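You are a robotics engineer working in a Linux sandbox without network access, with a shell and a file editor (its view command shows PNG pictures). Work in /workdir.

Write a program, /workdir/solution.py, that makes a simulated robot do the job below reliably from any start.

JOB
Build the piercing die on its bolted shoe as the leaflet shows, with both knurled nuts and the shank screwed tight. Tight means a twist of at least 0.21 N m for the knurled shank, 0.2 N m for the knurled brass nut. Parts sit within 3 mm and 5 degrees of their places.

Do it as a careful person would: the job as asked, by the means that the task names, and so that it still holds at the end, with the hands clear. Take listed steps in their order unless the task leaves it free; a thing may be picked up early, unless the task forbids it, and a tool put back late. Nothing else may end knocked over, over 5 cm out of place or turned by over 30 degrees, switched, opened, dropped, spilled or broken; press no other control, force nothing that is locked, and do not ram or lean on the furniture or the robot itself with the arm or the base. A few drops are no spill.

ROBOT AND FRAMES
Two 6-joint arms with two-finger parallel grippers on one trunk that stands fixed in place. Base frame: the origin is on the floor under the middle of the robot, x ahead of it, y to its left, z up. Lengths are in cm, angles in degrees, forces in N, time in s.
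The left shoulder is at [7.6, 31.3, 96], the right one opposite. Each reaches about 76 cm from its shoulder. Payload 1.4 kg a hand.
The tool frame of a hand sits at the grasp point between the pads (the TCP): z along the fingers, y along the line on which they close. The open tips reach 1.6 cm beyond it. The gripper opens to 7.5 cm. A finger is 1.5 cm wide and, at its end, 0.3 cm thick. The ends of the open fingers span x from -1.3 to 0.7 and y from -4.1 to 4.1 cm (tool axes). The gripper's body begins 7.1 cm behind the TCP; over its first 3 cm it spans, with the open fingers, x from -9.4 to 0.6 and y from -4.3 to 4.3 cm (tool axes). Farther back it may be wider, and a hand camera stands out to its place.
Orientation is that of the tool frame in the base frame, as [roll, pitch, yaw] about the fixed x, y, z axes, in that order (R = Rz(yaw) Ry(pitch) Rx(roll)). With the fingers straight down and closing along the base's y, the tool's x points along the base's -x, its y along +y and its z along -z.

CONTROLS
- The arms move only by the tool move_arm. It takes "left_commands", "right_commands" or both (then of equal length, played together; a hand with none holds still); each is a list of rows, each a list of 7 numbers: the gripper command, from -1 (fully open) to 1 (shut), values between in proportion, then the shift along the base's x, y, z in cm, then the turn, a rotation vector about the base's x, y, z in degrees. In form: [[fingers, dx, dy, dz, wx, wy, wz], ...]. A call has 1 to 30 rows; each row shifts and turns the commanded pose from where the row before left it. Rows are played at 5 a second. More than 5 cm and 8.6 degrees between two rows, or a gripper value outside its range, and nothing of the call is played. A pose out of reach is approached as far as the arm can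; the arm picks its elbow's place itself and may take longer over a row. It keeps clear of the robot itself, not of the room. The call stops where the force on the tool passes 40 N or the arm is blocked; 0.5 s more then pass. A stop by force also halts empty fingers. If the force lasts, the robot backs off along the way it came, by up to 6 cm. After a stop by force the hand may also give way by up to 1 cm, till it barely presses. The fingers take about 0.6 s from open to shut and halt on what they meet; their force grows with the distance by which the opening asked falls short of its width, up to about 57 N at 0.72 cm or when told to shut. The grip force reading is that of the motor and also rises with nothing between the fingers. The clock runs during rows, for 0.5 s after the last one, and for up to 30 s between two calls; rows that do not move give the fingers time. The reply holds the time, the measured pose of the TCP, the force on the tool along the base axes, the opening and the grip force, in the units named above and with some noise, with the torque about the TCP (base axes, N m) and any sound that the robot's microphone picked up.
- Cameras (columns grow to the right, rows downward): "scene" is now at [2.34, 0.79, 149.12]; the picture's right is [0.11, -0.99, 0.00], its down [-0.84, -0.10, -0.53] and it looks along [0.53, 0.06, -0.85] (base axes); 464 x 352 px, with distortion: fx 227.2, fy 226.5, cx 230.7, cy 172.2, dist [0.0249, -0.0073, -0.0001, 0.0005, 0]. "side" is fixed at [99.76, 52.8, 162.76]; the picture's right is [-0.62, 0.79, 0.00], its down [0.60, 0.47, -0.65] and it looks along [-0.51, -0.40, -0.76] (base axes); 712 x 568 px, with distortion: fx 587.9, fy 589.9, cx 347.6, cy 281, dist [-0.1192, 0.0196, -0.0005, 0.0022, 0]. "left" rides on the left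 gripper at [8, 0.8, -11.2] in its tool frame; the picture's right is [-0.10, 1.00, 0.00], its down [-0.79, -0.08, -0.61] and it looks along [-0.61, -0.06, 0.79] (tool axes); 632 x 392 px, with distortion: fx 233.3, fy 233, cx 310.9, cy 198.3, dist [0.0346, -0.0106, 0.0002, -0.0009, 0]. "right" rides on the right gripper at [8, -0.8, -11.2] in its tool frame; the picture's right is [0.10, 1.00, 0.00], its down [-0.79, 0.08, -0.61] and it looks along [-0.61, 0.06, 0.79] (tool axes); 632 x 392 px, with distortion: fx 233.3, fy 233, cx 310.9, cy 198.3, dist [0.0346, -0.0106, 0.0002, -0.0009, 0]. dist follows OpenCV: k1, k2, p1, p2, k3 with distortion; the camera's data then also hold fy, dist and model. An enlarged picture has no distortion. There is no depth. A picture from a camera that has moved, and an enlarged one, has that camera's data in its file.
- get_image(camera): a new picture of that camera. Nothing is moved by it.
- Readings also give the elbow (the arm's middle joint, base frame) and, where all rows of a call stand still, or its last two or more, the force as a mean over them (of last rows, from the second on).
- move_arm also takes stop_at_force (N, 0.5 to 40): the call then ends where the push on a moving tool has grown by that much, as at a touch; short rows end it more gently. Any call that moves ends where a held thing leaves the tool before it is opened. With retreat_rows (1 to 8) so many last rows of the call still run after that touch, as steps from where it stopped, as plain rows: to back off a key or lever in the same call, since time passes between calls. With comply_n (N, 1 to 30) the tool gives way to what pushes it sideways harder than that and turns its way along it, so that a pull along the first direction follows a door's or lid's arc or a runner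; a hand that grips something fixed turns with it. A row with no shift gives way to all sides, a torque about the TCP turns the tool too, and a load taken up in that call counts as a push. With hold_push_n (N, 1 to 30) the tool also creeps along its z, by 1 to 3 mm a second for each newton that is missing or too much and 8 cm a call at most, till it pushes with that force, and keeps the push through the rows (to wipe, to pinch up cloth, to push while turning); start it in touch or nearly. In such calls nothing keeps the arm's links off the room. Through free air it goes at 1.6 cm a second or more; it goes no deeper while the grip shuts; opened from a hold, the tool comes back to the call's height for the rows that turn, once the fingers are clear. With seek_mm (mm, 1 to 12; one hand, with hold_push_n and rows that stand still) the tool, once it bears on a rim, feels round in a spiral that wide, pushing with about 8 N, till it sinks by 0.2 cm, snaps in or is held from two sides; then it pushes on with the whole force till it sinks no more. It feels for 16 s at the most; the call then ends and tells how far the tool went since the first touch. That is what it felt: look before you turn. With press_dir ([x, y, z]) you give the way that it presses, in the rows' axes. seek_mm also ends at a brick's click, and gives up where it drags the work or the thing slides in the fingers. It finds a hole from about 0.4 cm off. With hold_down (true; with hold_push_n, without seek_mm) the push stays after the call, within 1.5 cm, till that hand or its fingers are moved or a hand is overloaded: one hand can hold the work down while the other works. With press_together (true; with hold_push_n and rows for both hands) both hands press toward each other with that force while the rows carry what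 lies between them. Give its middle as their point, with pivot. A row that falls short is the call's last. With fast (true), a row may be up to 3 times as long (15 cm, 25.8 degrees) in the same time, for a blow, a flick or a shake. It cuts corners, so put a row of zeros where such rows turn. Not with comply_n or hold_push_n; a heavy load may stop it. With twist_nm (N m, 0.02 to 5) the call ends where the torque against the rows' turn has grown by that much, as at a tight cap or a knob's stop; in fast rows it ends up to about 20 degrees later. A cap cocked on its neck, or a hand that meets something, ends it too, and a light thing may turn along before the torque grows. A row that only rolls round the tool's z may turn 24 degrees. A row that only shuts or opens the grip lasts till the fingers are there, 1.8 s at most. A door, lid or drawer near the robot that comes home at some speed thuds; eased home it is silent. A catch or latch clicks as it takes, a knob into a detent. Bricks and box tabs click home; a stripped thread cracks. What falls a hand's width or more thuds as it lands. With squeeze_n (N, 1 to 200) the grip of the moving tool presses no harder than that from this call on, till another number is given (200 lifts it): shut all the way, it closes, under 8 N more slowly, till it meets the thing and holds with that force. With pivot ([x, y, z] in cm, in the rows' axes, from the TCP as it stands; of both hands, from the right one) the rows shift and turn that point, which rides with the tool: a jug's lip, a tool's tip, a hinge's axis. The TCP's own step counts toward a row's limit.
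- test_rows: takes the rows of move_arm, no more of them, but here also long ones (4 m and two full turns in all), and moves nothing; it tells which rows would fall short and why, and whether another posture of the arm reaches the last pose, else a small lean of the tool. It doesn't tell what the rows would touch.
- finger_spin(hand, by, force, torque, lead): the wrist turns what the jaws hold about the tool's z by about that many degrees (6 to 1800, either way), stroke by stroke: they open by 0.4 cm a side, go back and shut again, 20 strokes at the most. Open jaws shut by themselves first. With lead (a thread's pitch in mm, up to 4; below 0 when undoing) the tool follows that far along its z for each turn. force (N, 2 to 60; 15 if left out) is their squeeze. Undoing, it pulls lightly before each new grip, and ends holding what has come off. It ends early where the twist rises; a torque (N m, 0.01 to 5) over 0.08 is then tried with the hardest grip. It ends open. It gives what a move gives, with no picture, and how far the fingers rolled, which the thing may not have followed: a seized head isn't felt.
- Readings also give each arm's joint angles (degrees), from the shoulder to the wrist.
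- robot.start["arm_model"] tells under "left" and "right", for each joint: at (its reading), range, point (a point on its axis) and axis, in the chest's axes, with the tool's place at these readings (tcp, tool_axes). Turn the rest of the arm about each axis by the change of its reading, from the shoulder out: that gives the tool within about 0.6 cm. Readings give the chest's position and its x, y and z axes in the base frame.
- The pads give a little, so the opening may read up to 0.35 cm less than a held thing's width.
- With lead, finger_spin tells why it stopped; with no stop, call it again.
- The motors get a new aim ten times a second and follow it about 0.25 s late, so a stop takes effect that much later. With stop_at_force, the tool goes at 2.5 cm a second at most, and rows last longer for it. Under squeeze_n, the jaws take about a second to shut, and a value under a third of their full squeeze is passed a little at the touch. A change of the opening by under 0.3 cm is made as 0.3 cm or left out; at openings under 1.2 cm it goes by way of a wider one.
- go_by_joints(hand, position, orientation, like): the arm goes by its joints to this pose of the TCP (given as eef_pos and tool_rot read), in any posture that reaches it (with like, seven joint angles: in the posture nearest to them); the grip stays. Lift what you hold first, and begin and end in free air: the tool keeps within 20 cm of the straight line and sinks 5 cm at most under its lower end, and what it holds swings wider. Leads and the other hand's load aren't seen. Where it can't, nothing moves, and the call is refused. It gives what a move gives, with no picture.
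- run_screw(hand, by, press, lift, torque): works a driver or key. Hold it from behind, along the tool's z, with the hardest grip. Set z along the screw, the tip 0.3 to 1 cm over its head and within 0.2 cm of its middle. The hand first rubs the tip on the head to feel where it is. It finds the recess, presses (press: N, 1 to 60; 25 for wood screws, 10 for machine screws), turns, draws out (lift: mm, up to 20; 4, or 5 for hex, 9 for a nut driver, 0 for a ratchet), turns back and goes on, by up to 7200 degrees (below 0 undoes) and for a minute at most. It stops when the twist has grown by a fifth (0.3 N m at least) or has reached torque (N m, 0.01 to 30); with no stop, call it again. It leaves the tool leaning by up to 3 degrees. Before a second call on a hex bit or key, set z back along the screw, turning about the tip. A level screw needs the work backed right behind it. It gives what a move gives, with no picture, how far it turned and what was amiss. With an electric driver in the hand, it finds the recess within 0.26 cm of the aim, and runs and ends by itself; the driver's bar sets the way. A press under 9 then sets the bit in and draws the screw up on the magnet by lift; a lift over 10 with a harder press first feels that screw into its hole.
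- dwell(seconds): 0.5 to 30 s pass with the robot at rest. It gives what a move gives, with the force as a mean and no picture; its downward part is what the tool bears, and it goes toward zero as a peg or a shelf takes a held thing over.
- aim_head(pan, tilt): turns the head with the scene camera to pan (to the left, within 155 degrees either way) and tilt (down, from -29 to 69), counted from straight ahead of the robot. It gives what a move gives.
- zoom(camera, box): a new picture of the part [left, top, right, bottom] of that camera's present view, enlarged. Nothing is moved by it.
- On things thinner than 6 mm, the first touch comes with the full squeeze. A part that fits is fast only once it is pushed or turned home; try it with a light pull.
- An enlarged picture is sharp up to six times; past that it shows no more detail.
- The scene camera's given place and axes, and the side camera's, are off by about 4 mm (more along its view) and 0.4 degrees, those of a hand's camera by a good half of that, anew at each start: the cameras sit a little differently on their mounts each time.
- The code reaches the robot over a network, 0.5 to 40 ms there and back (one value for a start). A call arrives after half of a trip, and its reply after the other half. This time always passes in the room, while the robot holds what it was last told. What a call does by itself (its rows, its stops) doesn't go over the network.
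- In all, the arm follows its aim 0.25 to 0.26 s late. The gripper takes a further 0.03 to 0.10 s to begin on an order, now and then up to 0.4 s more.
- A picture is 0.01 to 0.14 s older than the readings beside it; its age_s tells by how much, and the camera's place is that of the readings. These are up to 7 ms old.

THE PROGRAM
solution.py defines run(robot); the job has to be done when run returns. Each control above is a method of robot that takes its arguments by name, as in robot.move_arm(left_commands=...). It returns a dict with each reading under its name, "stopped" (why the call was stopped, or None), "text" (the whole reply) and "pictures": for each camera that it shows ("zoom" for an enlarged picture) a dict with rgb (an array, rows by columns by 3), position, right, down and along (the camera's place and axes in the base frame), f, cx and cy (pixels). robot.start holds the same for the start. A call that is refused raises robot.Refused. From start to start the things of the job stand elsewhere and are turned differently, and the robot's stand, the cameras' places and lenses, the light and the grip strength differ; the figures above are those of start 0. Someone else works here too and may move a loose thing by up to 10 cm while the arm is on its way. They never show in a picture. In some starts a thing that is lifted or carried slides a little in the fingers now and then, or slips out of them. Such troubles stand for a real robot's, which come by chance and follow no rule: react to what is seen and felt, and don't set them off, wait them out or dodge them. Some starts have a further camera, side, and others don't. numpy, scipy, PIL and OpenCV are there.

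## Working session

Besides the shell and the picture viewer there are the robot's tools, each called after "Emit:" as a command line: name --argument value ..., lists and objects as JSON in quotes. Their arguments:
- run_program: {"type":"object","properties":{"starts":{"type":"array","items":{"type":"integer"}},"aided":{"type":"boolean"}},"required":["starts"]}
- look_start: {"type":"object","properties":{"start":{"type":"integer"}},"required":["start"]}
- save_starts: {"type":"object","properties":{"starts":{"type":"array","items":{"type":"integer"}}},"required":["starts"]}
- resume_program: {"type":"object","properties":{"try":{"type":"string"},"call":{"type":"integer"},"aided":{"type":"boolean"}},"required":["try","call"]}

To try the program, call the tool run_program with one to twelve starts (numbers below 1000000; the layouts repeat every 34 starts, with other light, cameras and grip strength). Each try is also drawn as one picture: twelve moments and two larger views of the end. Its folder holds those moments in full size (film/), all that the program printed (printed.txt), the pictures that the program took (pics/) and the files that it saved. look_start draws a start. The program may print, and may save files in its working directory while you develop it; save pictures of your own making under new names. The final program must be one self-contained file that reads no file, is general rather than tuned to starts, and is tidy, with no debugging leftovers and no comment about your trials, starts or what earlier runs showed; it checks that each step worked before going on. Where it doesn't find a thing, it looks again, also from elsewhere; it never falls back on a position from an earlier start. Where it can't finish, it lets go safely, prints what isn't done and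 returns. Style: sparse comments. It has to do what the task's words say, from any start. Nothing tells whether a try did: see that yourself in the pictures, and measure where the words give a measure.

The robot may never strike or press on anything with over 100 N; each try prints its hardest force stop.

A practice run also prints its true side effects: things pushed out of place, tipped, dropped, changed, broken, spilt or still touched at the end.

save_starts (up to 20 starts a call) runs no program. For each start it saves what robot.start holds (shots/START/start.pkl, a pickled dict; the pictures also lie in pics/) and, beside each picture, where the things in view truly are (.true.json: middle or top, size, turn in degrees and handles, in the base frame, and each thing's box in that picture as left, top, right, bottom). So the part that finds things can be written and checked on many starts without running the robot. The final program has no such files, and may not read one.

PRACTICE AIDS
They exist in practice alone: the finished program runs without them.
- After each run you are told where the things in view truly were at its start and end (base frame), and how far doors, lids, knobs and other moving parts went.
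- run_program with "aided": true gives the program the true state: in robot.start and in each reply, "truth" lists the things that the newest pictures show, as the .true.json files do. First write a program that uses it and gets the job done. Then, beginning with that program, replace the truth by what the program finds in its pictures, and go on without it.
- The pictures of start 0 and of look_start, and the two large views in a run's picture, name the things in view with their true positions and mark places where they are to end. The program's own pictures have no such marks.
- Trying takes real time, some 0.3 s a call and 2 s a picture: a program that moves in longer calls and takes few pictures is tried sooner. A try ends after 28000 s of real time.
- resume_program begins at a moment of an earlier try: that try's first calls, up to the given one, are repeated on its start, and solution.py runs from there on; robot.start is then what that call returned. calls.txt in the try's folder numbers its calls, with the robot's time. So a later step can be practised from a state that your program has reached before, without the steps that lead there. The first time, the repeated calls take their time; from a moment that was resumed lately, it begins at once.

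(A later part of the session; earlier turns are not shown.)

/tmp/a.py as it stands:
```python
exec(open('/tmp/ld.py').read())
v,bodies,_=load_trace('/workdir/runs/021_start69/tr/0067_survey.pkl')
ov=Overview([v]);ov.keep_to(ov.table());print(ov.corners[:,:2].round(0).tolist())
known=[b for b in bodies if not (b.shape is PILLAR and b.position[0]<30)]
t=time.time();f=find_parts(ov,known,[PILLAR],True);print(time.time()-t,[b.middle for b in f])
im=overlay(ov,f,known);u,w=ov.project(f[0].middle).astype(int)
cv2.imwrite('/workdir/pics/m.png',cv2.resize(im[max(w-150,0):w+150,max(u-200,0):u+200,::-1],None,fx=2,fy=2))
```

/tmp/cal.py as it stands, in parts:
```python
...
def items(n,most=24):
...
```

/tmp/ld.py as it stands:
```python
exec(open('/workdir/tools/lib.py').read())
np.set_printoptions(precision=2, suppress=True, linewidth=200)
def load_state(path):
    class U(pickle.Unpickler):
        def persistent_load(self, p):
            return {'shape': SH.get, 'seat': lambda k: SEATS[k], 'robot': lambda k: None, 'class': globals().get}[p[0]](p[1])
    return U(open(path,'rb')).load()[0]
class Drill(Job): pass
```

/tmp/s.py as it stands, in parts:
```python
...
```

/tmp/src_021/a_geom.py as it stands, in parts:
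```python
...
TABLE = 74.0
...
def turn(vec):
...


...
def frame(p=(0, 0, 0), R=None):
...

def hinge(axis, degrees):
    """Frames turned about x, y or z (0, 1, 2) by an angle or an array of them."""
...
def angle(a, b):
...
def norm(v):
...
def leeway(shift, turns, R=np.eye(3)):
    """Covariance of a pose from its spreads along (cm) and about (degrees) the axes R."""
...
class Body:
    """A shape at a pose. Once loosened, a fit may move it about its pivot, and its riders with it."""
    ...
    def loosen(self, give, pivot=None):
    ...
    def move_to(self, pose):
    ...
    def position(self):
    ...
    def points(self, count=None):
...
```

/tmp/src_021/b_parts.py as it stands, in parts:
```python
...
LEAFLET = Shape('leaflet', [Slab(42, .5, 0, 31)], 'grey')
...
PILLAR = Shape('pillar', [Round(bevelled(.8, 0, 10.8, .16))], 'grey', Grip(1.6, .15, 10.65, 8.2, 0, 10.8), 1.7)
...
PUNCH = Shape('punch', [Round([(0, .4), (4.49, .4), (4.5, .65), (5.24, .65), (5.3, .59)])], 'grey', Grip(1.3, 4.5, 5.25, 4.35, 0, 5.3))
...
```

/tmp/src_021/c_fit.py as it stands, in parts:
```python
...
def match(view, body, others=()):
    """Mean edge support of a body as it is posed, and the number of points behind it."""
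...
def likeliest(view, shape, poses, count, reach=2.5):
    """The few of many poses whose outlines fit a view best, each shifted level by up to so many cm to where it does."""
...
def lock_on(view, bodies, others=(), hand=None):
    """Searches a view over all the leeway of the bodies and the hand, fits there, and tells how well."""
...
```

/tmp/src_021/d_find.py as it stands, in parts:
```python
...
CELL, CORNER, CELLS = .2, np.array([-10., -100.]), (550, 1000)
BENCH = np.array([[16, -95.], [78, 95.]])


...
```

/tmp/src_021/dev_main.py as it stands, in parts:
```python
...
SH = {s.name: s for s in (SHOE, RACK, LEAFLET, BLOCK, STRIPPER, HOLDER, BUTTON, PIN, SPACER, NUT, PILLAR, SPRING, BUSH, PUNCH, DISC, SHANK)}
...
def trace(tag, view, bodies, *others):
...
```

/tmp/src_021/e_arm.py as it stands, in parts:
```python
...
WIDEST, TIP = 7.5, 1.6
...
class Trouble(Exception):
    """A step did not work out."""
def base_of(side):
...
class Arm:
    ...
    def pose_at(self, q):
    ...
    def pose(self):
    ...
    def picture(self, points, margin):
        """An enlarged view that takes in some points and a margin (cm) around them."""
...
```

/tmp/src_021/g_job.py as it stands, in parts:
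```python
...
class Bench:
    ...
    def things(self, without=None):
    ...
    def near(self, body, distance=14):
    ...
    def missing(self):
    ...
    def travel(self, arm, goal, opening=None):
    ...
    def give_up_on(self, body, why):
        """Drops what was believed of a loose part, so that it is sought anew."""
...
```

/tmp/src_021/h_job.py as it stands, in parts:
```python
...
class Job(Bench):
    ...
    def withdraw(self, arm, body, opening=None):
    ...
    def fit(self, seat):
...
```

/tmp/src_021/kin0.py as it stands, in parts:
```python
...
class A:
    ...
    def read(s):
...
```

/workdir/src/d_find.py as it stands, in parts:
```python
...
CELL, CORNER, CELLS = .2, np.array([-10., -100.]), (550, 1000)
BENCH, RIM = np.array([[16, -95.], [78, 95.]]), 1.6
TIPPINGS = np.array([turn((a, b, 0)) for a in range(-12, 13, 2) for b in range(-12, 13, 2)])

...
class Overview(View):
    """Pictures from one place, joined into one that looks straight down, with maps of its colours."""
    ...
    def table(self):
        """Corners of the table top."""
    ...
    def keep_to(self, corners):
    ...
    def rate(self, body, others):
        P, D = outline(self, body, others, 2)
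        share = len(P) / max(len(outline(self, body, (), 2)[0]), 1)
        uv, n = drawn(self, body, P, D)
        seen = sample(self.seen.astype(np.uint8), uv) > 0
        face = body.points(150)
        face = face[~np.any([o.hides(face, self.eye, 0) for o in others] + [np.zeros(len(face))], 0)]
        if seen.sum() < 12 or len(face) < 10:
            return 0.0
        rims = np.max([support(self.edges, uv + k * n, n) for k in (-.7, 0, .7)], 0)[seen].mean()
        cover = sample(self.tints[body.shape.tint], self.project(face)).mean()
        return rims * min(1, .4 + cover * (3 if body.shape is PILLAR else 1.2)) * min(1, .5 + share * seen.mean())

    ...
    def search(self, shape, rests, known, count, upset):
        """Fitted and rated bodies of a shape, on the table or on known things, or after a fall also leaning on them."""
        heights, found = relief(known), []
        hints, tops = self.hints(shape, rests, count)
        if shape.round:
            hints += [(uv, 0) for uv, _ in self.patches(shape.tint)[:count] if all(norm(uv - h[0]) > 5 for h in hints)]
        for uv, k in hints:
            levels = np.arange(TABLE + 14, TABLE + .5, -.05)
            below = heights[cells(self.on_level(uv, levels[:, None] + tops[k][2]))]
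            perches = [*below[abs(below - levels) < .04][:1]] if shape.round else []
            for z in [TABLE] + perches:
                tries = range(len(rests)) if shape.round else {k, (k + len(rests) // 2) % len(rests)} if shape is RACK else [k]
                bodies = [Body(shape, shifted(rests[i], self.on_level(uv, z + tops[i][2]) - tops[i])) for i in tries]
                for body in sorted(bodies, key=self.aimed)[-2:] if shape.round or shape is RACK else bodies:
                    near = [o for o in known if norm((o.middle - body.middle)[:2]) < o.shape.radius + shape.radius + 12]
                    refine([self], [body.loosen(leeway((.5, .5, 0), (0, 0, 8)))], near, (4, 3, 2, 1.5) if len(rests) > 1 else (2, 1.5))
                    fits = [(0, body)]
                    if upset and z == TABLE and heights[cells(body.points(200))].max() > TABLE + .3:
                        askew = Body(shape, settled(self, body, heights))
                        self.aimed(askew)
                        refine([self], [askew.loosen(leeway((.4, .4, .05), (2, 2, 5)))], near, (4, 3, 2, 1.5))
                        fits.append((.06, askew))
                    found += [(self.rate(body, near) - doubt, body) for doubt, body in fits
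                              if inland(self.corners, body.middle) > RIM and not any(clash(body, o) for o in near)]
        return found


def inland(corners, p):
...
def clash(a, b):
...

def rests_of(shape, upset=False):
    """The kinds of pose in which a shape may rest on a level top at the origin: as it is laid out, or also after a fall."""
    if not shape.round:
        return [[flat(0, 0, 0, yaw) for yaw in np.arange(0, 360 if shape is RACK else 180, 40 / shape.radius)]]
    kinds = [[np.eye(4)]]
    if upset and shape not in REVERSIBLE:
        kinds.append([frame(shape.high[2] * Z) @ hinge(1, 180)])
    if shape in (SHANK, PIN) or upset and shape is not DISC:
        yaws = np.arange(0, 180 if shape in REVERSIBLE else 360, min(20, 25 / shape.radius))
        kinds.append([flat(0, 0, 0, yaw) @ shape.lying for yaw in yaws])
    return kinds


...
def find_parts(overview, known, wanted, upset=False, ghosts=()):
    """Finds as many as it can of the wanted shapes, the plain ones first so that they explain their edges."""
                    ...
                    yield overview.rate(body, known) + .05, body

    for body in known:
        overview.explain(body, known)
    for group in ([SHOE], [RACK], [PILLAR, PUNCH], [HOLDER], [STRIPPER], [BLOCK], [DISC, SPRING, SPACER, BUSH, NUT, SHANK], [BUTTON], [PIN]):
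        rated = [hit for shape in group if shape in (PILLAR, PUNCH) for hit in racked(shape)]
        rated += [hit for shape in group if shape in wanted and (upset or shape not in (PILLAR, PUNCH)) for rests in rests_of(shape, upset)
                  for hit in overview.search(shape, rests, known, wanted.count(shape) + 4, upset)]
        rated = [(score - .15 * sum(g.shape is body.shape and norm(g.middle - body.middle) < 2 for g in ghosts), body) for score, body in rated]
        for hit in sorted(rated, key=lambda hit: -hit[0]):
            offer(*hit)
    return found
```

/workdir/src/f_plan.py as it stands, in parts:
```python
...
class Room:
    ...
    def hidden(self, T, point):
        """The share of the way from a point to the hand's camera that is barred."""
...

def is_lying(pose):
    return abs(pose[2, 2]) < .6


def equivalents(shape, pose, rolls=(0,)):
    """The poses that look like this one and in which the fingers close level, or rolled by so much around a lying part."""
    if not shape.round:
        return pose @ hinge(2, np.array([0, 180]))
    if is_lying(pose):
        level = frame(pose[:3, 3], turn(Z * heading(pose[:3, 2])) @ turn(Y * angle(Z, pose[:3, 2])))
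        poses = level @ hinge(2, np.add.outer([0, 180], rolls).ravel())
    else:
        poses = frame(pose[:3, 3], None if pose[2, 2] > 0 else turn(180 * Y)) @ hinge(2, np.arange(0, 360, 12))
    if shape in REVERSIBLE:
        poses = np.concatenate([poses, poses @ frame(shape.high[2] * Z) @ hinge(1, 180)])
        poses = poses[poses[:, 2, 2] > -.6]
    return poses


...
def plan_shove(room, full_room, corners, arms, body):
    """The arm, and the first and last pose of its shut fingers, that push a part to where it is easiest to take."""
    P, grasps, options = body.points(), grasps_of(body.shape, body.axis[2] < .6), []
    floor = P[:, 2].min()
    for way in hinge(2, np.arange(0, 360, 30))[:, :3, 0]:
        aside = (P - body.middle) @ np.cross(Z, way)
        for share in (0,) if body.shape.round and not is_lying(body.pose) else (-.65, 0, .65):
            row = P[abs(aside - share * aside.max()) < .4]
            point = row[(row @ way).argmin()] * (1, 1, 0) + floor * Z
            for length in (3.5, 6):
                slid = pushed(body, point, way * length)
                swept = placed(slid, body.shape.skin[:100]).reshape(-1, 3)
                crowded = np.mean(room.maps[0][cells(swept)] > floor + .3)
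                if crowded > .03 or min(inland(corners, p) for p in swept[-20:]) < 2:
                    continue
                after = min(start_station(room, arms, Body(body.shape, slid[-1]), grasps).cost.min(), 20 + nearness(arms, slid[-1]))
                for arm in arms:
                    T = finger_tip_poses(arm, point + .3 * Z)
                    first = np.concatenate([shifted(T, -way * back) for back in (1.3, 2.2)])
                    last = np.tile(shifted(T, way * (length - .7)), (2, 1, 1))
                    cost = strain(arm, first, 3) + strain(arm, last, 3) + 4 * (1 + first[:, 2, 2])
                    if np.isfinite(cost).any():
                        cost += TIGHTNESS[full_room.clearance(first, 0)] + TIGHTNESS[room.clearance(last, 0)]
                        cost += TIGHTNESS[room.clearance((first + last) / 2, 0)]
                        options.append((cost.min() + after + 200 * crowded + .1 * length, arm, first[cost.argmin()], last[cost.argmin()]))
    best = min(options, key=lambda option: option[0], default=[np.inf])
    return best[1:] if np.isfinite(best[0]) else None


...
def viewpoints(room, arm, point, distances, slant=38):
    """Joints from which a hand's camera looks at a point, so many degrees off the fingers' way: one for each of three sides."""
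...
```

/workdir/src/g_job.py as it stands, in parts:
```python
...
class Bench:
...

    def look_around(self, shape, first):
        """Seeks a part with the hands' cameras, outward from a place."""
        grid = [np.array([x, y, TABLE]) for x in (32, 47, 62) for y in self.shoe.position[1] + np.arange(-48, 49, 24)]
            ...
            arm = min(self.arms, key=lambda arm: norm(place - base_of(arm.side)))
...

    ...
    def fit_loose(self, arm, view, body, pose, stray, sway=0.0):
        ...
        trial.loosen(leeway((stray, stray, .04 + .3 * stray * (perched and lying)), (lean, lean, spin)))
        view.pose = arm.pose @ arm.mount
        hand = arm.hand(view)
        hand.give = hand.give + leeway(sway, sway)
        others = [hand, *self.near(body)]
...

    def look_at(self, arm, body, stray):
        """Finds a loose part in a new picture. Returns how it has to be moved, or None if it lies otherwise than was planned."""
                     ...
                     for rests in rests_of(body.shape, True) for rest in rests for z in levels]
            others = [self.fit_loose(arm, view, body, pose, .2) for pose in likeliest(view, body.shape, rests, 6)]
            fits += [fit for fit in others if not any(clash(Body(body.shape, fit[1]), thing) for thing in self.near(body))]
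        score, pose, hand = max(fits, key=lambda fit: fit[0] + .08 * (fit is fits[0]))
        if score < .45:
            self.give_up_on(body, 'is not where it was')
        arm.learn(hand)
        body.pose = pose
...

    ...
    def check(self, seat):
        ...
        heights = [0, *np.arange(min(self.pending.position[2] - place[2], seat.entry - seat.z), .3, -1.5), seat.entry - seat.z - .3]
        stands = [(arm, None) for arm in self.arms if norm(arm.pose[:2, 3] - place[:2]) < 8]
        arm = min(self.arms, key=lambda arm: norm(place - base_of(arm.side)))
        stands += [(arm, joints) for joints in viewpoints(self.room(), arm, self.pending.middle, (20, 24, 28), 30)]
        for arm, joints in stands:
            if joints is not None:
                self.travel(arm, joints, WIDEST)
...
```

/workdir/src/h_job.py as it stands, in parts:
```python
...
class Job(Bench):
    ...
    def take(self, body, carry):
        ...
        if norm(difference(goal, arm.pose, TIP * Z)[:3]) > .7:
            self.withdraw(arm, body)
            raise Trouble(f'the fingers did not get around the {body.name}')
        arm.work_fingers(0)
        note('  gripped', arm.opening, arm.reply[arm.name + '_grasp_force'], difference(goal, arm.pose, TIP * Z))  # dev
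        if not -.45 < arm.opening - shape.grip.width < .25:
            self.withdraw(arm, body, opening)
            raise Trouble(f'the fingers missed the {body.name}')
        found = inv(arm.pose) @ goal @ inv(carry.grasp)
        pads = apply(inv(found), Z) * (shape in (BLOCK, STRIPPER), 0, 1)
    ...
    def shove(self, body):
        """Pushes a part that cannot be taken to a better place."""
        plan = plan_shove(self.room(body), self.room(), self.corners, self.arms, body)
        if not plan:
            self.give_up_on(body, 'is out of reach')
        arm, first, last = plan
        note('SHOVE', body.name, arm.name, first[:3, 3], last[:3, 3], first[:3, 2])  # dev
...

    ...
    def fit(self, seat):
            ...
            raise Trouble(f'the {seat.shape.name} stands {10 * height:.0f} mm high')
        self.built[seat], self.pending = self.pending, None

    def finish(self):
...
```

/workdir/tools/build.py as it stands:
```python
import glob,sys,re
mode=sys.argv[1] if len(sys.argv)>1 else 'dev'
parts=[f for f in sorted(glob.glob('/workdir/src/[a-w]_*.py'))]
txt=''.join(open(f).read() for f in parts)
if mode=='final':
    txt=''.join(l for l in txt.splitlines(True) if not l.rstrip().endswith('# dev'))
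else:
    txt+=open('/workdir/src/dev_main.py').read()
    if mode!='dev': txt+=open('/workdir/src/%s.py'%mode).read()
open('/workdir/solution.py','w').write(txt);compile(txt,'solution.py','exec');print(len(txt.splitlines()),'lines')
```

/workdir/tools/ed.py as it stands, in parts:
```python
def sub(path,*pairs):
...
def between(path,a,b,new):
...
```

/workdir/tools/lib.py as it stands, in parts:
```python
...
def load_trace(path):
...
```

View /workdir/pics/m.png

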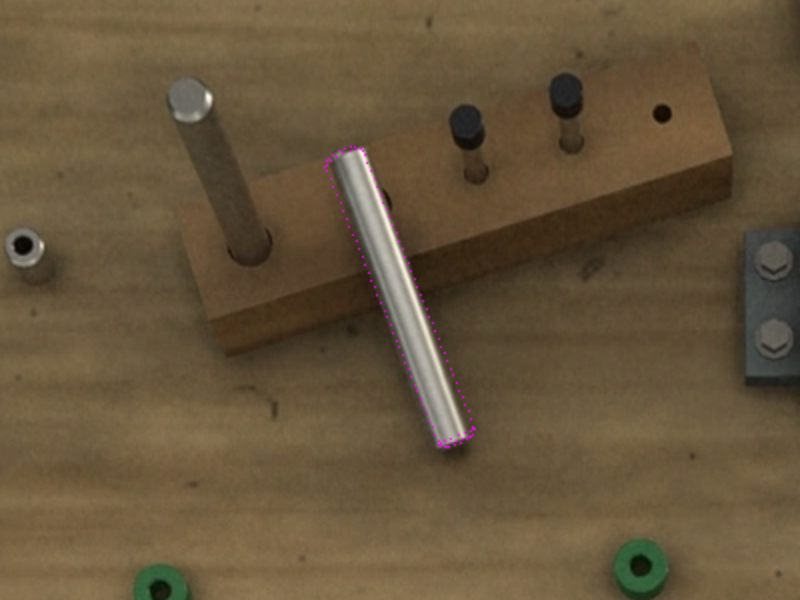

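```bash
cd /workdir && python3 - <<'EOF'
exec(open('tools/ed.py').read())
sub('d_find.py',
("[78, 95.]]), 1.6\n","[78, 95.]]), 2.5\n"),
("""        rated = [(score - .15 * sum(g.shape is body.shape and norm(g.middle - body.middle) < 2 for g in ghosts), body) for score, body in rated]
        for hit in sorted(rated, key=lambda hit: -hit[0]):
""","""        for hit in sorted([(score - .12 * haunting(ghosts, body), body) for score, body in rated], key=lambda hit: -hit[0]):
"""),
("""def rests_of(shape, upset=False):""","""def haunting(ghosts, body):
    \"\"\"How often a part of this kind has been sought in vain at this place.\"\"\"
    return sum(ghost.shape is body.shape and norm(ghost.middle - body.middle) < 2 for ghost in ghosts)


def is_lying(pose):
    return abs(pose[2, 2]) < .6


def is_askew(body):
    plain = [0, 180] + ([angle(body.shape.lying[:3, 2], Z)] if body.shape.round else [])
    return abs(angle(body.axis, Z) - np.array(plain)).min() > 4


def rests_of(shape, upset=False):"""),
("(3 if body.shape is PILLAR else 1.2)","(3 if body.shape is PILLAR and not is_lying(body.pose) else 1.2)"))
sub('f_plan.py',
("""def is_lying(pose):
    return abs(pose[2, 2]) < .6


""",""),
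("""        poses = frame(pose[:3, 3], None if pose[2, 2] > 0 else turn(180 * Y)) @ hinge(2, np.arange(0, 360, 12))
""","""        plumb = frame(pose[:3, 3], None if pose[2, 2] > 0 else turn(180 * Y))
        poses = (plumb if abs(pose[2, 2]) > .995 else pose) @ hinge(2, np.arange(0, 360, 12))
"""),
("options.append((cost.min() + after + 200 * crowded + .1 * length, arm,","options.append((cost.min() + after + 200 * crowded + .1 * length - 2 * way @ room.favour, arm,"))
between('g_job.py',"    def look_around(self, shape, first):","        view.pose = arm.pose @ arm.mount\n        hand = arm.hand(view)\n        hand.give",'''    def stands(self, point, distances, slant):
        """The nearer arm with each of the joints from which it may look at a point, the clearest view first."""
        arm, room = min(self.arms, key=lambda arm: norm(point - base_of(arm.side))), self.room()
        found = viewpoints(room, arm, point, distances, slant)
        return [(arm, joints) for joints in sorted(found, key=lambda q: room.hidden(arm.pose_at(q), point) + abs(q[5]) / 999)]

    def look_around(self, shape, first):
        """Seeks a part with the hands' cameras, outward from a place."""
        grid = [np.array([x, y, TABLE]) for x in (32, 47, 62) for y in self.shoe.position[1] + np.arange(-48, 49, 24)]
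        for place in [first * (1, 1, 0) + TABLE * Z] + sorted(grid, key=lambda p: norm(p - first)):
            for arm, joints in self.stands(place, (34, 40), 14)[:1]:
                self.travel(arm, joints, WIDEST)
                view = arm.picture(place[None], 10)
                hand = arm.hand(view)
                if lock_on(view, [Body(b.shape, b.pose) for b in self.things() if b.shape is not LEAFLET], [hand], hand) < .4:
                    hand.move_to(arm.pose)
                overview = Overview([view])
                overview.keep_to(self.corners)
                self.loose += find_parts(overview, self.things(), [s for s in self.missing() if s is shape], True, self.ghosts)
                trace('around', view, self.things())  # dev
            if shape not in self.missing():
                return

    def distrust(self, body, gone):
        """Notes that a part was sought in vain. If it is plainly gone, or after a second time, it has to be found anew."""
        self.ghosts.append(Body(body.shape, body.pose))
        if gone or haunting(self.ghosts, body) > 1:
            self.loose.remove(body)

    # ------------------------------------------------------------ looking closely

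    def fit_loose(self, arm, view, body, pose, stray, sway=0.0, lean=None):
        """Fits a loose part from a pose, and the hand with it. Returns how well, the part's pose and the hand."""
        trial, lying = Body(body.shape, pose), is_lying(pose)
        perched, racked = trial.points(300)[:, 2].min() > TABLE + .25, body.shape in (PILLAR, PUNCH) and not lying
        lean = lean or (3 if perched and lying or is_askew(trial) else 1.5 if racked else .7 if perched else .2)
        spin = 0 if body.shape.round and not lying else 1 + 10 * stray
        trial.loosen(leeway((stray, stray, .04 + .12 * stray * lean * (lean > 2)), (lean, lean, spin)))
''')
sub('g_job.py',
("""            others = [self.fit_loose(arm, view, body, pose, .2) for pose in likeliest(view, body.shape, rests, 6)]
            fits += [fit for fit in others if not any(clash(Body(body.shape, fit[1]), thing) for thing in self.near(body))]
""","""            others = [self.fit_loose(arm, view, body, pose, .2) for pose in likeliest(view, body.shape, rests, 6)]
            others.append(self.fit_loose(arm, view, body, start, 1, lean=6))
            fits += [fit for fit in others if self.could_be(Body(body.shape, fit[1]), self.near(body))]
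"""),
("""            self.give_up_on(body, 'is not where it was')
""","""            self.distrust(body, True)
            raise Trouble(f'the {body.name} is not where it was')
"""),
("""    def look_at(self, arm, body, stray):""","""    def could_be(self, body, others):
        return body.points(300)[:, 2].min() > TABLE - .4 and has_room(body, others, self.corners)

    def look_at(self, arm, body, stray):"""),
("""        stands = [(arm, None) for arm in self.arms if norm(arm.pose[:2, 3] - place[:2]) < 8]
        arm = min(self.arms, key=lambda arm: norm(place - base_of(arm.side)))
        stands += [(arm, joints) for joints in viewpoints(self.room(), arm, self.pending.middle, (20, 24, 28), 30)]
        for arm, joints in stands:
""","""        here = [(arm, None) for arm in self.arms if norm(arm.pose[:2, 3] - place[:2]) < 8]
        for arm, joints in here + self.stands(self.pending.middle, (20, 24, 28), 30):
"""))
sub('g_job.py',
("""    def could_be(self, body, others):
        return body.points(300)[:, 2].min() > TABLE - .4 and has_room(body, others, self.corners)

""",""),
("if self.could_be(Body(body.shape, fit[1]), self.near(body))]","if has_room(Body(body.shape, fit[1]), self.near(body), self.corners)]"))
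sub('d_find.py',
("""                    found += [(self.rate(body, near) - doubt, body) for doubt, body in fits
                              if inland(self.corners, body.middle) > RIM and not any(clash(body, o) for o in near)]
""","""                    found += [(self.rate(fit, near) - doubt, fit) for doubt, fit in fits if has_room(fit, near, self.corners)]
"""),
("BENCH, RIM = np.array([[16, -95.], [78, 95.]]), 2.5\n","BENCH = np.array([[16, -95.], [78, 95.]])\n"),
("""def haunting(ghosts, body):""","""def has_room(body, others, corners):
    above = body.points(300)[:, 2].min() > TABLE - .5
    return above and inland(corners, body.middle) > 2.5 and not any(clash(body, other) for other in others)


def haunting(ghosts, body):"""))
sub('h_job.py',
("""            self.withdraw(arm, body)
            raise Trouble(f'the fingers did not get around""","""            self.withdraw(arm, body)
            self.distrust(body, False)
            raise Trouble(f'the fingers did not get around"""),
("""            self.withdraw(arm, body, opening)
            raise Trouble(f'the fingers missed""","""            self.withdraw(arm, body, opening)
            self.distrust(body, False)
            raise Trouble(f'the fingers missed"""),
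("""        plan = plan_shove(self.room(body), self.room(), self.corners, self.arms, body)
        if not plan:
            self.give_up_on(body, 'is out of reach')
""","""        for arm, joints in self.stands(body.middle, (22, 28, 34), 20)[:1]:
            self.travel(arm, joints, WIDEST)
            if self.look_at(arm, body, .6) is None:
                return
        plan = plan_shove(self.room(body), self.room(), self.corners, self.arms, body)
        if not plan:
            self.distrust(body, True)
            raise Trouble(f'the {body.name} is out of reach')
"""),
("        self.built[seat], self.pending = self.pending, None\n","        self.built[seat], self.pending, self.ghosts = self.pending, None, []\n"))
EOF
python3 /tmp/a.py; time python3 /tmp/lie.py button pin nut punch bush
```

```text
[[78.0, -79.0], [77.0, -80.0], [39.0, -80.0], [38.0, -80.0], [25.0, -80.0], [25.0, -80.0], [21.0, -77.0], [21.0, -77.0], [21.0, -76.0], [20.0, -73.0], [20.0, -62.0], [20.0, 8.0], [20.0, 18.0], [20.0, 33.0], [21.0, 48.0], [21.0, 49.0], [21.0, 50.0], [21.0, 50.0], [45.0, 50.0], [58.0, 50.0], [75.0, 50.0], [78.0, 50.0]]
  found pillar 0.45 [39.39 10.48 74.68] [0.85 0.37 0.38]
2.5769758224487305 [array([43.98, 12.48, 76.71])]
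button lying (59,9) c9 l-48 r-5 | (35,29) c8 l-48 l0 | (59,-2) c16 r72 r-42 r0 | (69,3) shove | (50,28) c8 l-42 r0 | (37,23) c11 l55 l-15 | (58,31) c8 l-48 l0 | (58,-3) c11 r-53 r0
pin upside (45,15) c46 l-128 l53 r0 | (66,33) c48 l-128 l53 l5 | (48,1) c48 l-128 l53 r0 | (43,60) c49 l-128 l55 l10 | (38,27) c48 r-128 r55 r5 | (28,31) c50 r-128 r90 r53 r-5 | (33,35) c54 l-128 l53 l25 | (33,29) c50 l-128 l55 r5
pin lying (41,42) c42 l90 l53 r5 | (59,16) c44 l105 l53 r10 | (41,53) c39 l53 l0 | (36,-8) c42 l95 l53 r0 | (55,23) c42 l-85 l53 l0 | (43,45) c41 l53 l0 | (60,37) c43 l90 l53 l5 | (62,-8) shove
nut lying (63,-20) c12 r-38 | (35,-0) c6 l-38 | (46,-35) c6 r-38 | (57,15) c20 l85 l-38 | (40,22) c6 l-38 | (53,-12) c10 r-80 r-38 | (42,-36) c6 r-38 | (50,-2) shove
punch upside (43,38) shove | (41,12) shove | (45,22) shove | (39,57) shove | (69,36) shove | (65,26) shove | (53,9) shove | (61,28) shove
punch lying (68,62) shove | (56,31) c11 l-80 l50 | (39,2) c7 l50 | (55,39) c11 l-88 l50 | (64,42) c12 l-63 l50 | (43,38) c11 l-88 l50 | (43,22) c13 l88 l50 | (36,51) c11 l-88 l50
bush upside (67,-5) c16 r-135 l-55 | (55,4) c17 l-138 l-55 | (58,-47) c17 r145 l-55 | (46,-39) c16 r145 l-55 | (62,-8) c18 r-142 l-55 | (40,-9) c16 r145 l-55 | (52,-49) c16 r145 l-55 | (55,-61) c17 r-142 r-55
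bush lying (50,-18) c12 r-58 l0 | (39,-39) c13 r108 l-55 | (47,-29) c13 r108 l-55 | (63,-1) c17 r-58 l35 | (56,-31) c13 r118 l-55 | (48,-23) c13 r-108 l-55 | (55,-37) c11 r-55 | (77,-38) shove
real	1m5.287s
user	1m17.591s
sys	0m0.461s
```

```bash
cd /workdir && cat /tmp/d.py | head -30; python3 tools/build.py x_try && for s in 1 8; do python3 tools/fake.py $s | tail -1; grep "Trying\|Stopped\|Not done\|is built\|Traceback" /tmp/fake_start$s/log.txt; done
```

```text
exec(open('/workdir/tools/lib.py').read())
from collections import defaultdict
ims=[];OUT={}
for s in map(int,sys.argv[1:]):
    t0=time.time()
    ov=Overview([View(p) for p in pickle.load(open(f'/workdir/shots/{s}/tiles.pkl','rb'))],np.array([16,-95.]),np.array([78,95.]))
    tab=ov.table();ov.keep_to(tab);lf=ov.leaflet();known=[];lab=[];log=[]
    if lf: known.append(lf);ov.explain(lf);lab.append('leaflet');log.append('leaf %s %.0f'%(lf.position[:2],heading(lf.pose[:3,0])))
    t1=time.time()
    for group in ([(SHOE,1,0)],[(RACK,1,0)],[(HOLDER,1,0)],[(STRIPPER,1,0)],[(BLOCK,1,0)],[(DISC,1,0),(SPRING,2,0),(SPACER,2,0),(BUSH,2,0),(NUT,2,0),(SHANK,1,1)],[(BUTTON,2,0)],[(PIN,1,0),(PIN,1,1)]):
        c=[];need={}
        for sh,n,f in group: c+=ov.search(sh,rests_of(sh,f),known,n+4);need[sh]=n
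        rest=defaultdict(float)
        for sc,b in sorted(c,key=lambda x:-x[0]):
            if any(clash(b,o) for o in known): continue
            if need[b.shape]>0:
                need[b.shape]-=1;known.append(b);ov.explain(b,known);lab.append('%s %.2f'%(b.name,sc));log.append(lab[-1])
                if b.shape is RACK:
                    for (x,r),sh in zip(RACK_HOLES,(PILLAR,PILLAR,PUNCH,PUNCH)):
                        p=Body(sh,b.pose@frame((x,0,.6)));refine([ov],[p.loosen(leeway((.1,.1,0),(2,2,0)),Z*1.0)],known,(4,3,2,1.5));sc=ov.rate(p,known);known.append(p);ov.explain(p,known);lab.append('%.2f'%sc);log.append(lab[-1])
            else: rest[b.name]=max(rest[b.name],sc)
        log.append('('+' '.join('%s %.2f'%(k[:3],v) for k,v in rest.items())+')')
    log.append('patches '+str([(ov.on_level(u,75)[:2].round(),round(float(a),1)) for u,a in ov.patches()]))
    bad=[]
    for th in truth(s):
        k={'plate':'stripper'}.get(th['name'].split()[-1],th['name'].split()[-1])
        d=min([norm(b.middle-th['centre']) for b in known if b.name==k]+[99])
        if d>2: bad.append('%s %.1f'%(k,d))
    print(s,'%.1f %.1f'%(t1-t0,time.time()-t1),' '.join(l for l in log if l[:4] not in('leaf','shoe','hold','stri','bloc','spri','spac','nut ','disc','bush','()')),'BAD',bad)
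    ims.append(overlay(ov,known,labels=lab));pickle.dump([(b.name,b.pose) for b in known],open(f'/workdir/shots/{s}/found.pkl','wb'))
2442 lines
1 t 899 pics 227 calls 691
The die is built, with both nuts and the shank tight.
8 t 911 pics 217 calls 651
The die is built, with both nuts and the shank tight.
```

```bash
cd /workdir && cat > /tmp/reg.py <<'EOF'
exec(open('/tmp/ld.py').read())
import re
def note(*a): pass
# later surveys in which something was found: search again with the present code
n=0
for log in sorted(glob.glob('/workdir/runs/01[5-9]_start*/log.txt')+glob.glob('/workdir/runs/02[01]_start*/log.txt')):
    seen={}
    for l in open(log):
        m=re.match(r'(\d+) (\d+)   found (\w+) ([\d.]+) \[(.*?)\]',l)
        if m and int(m[2])>20: seen.setdefault(int(m[1]),[]).append((m[3],float(m[4]),np.array(m[5].split(),float)))
    for call,fs in list(seen.items())[:(12 if 'start73' in log else 2)]:
        p=log.replace('log.txt','tr/%04d_survey.pkl'%call)
        if not os.path.exists(p): continue
        v,bodies,_=load_trace(p);ov=Overview([v]);ov.keep_to(ov.table())
        known=[b for b in bodies if not any(b.name==n and norm(b.position-q)<.05 for n,s,q in fs)]
        sc=[];note=lambda *a: sc.append(a[0].split()[-1])
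        t=time.time();f=find_parts(ov,known,[SH[n] for n,_,_ in fs],True)
        old=[b for b in bodies if b not in known]
        print(log[14:25],call,[(n,s) for n,s,_ in fs],sc,['%.1f%s'%(min(norm(b.middle-o.middle) for o in old),' askew' if is_askew(b) else '') for b in f],'%.1fs'%(time.time()-t),flush=True)
EOF
python3 /tmp/reg.py
```

```text
015_start2/ 208 [('spacer', 1.02)] ['0.99'] ['0.0'] 1.1s
015_start2/ 240 [('spacer', 1.01)] ['0.98'] ['0.0'] 0.6s
015_start4/ 849 [('punch', 0.77)] ['0.75'] ['0.1'] 1.7s
015_start7/ 123 [('pin', 0.4)] ['0.39'] ['0.0'] 1.2s
015_start7/ 145 [('pin', 0.3)] ['0.39'] ['0.9'] 1.1s
016_start14 166 [('spacer', 1.0)] ['0.96'] ['0.0'] 0.6s
016_start6/ 1571 [('bush', 0.75)] ['0.73'] ['0.0'] 1.9s
016_start8/ 2308 [('spacer', 0.98), ('spacer', 0.97)] ['0.94', '0.94'] ['0.0', '0.0'] 0.6s
016_start9/ 181 [('button', 0.69)] ['0.68'] ['0.0'] 0.8s
017_start15 202 [('pin', 0.36)] ['0.35'] ['1.0'] 1.1s
017_start18 62 [('button', 0.78)] ['0.77'] ['0.0'] 0.8s
018_start11 62 [('button', 0.57)] ['0.54'] ['0.0'] 0.8s
018_start11 181 [('spacer', 0.8)] ['0.77'] ['0.0'] 0.5s
019_start19 506 [('holder', 0.99)] ['0.97'] ['0.0'] 0.5s
019_start3/ 542 [('holder', 1.02)] ['1.00'] ['0.0'] 0.5s
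019_start4/ 305 [('nut', 0.98)] ['0.96'] ['0.0'] 0.5s
019_start4/ 443 [('nut', 0.98)] ['0.96'] ['0.0'] 0.6s
020_start35 58 [('block', 1.11)] ['1.10'] ['0.0'] 0.5s
020_start35 238 [('stripper', 0.98)] ['0.97'] ['0.0'] 0.5s
020_start42 380 [('pillar', 0.67)] ['0.65'] ['5.0'] 2.3s
020_start48 173 [('spacer', 0.96)] ['0.93'] ['0.0'] 0.5s
020_start48 204 [('spacer', 0.94)] ['0.90'] ['0.0'] 0.5s
021_start69 67 [('pillar', 0.36)] ['0.45'] ['92.2 askew'] 2.3s
021_start69 134 [('pillar', 0.37)] ['0.44'] ['91.8 askew'] 2.2s
021_start73 69 [('pillar', 0.66), ('button', 0.5)] ['0.66', '0.49'] ['0.0', '0.0'] 2.4s
021_start73 132 [('pillar', 0.63)] ['0.49'] ['0.9'] 2.2s
021_start73 184 [('spring', 0.7)] ['0.67'] ['0.0'] 0.9s
021_start73 248 [('spring', 0.75)] ['0.71'] ['0.0'] 0.9s
021_start73 313 [('bush', 0.84)] ['0.83'] ['0.0'] 2.1s
021_start73 365 [('bush', 0.84)] ['0.84'] ['0.0'] 2.2s
021_start73 427 [('holder', 1.0)] ['0.96'] ['0.0'] 0.6s
021_start73 483 [('punch', 0.53)] ['0.56'] ['0.1'] 1.8s
021_start73 538 [('punch', 0.5)] ['0.45'] ['83.2'] 1.9s
021_start73 557 [('punch', 0.46)] ['0.46'] ['0.0'] 2.1s
021_start73 582 [('punch', 0.58)] ['0.57'] ['0.0'] 1.8s
021_start73 635 [('punch', 0.68)] ['0.67'] ['0.0'] 2.2s
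021_start75 68 [('pillar', 0.61)] ['0.58'] ['0.0'] 1.5s
021_start75 115 [('pillar', 0.61)] ['0.58'] ['0.1'] 1.7s
021_start80 57 [('block', 1.06)] ['1.04'] ['0.0'] 0.5s
021_start80 104 [('button', 0.59)] ['0.59'] ['0.0'] 1.1s
```

```bash
cd /workdir && ls && wc -l src/*.py solution.py && cat src/x_drop.py && cat src/x_try.py && ls runs | tail -8
```

```text
pics
runs
shots
solution.py
src
start0
tools
   306 src/a_geom.py
    86 src/b_parts.py
   248 src/c_fit.py
   310 src/d_find.py
    75 src/dev_main.py
   330 src/e_arm.py
    19 src/exp1.py
    52 src/exp2.py
    54 src/exp3.py
    33 src/exp4.py
   341 src/f_plan.py
   339 src/g_job.py
   391 src/h_job.py
    68 src/kin0.py
    59 src/x_drop.py
    41 src/x_exp.py
    41 src/x_ik.py
    16 src/x_try.py
  2442 solution.py
  5251 total


PATIENCE = 1150
RNG = np.random.default_rng(START)


class Drill(Job):
    dropped = ()

    def insert(self, arm, seat, like):
        if seat not in self.dropped:
            self.dropped += (seat,)
            for other in self.arms:
                if other is not arm:
                    self.park(other)
            goal = arm.joints_for(shifted(self.mouth(seat, like), 1.8 * Z) @ inv(arm.in_hand))
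            path = arm.sweep(route(self.room(), arm, goal, arm.opening))
            k = int(RNG.integers(1, 8)) * int(RNG.random() < .6)
            if k:
                arm.follow(path[:k])
            note('DROP', seat.shape.name, k, arm.held.position, 'bottom %.1f' % (arm.held.points()[:, 2].min() - TABLE))
            arm.work_fingers(arm.opening + .7)
            arm.robot.dwell(seconds=.5)
            arm.work_fingers(0)
            note('DROP kept', arm.opening)
        return Job.insert(self, arm, seat, like)

    def screw(self, seat, height):
        self.built[seat], self.pending = self.pending, None
        raise StopIteration

    def fit(self, seat):
        with suppress(StopIteration):
            Job.fit(self, seat)

    def build(self):
        for seat in SEATS[9:] if START % 4 else SEATS:
            if seat not in self.built:
                try:
                    self.persist(partial(self.fit, seat))
                except Trouble as e:
                    note('FAILED', seat.shape.name, e)
                    if seat.shape in (PILLAR, HOLDER) or 'long' in str(e):
                        return
                    self.free_hands()
            checkpoint(self)


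def run(robot):
    robot = Counted(robot)
    job = resumed(robot)
    try:
        if not job:
            job = Drill(robot)
            job.prepare()
        job.build()
        job.free_hands()
    except Exception:
        traceback.print_exc(file=sys.stdout)


_run = run
PATIENCE = 1900


def run(robot):
    robot = Counted(robot)
    job = resumed(robot)
    if not job:
        return _run(robot)
    try:
        job.build()
        job.free_hands()
    except Exception:
        traceback.print_exc(file=sys.stdout)
020_start35
020_start40
020_start42
020_start48
021_start69
021_start73
021_start75
021_start80
```

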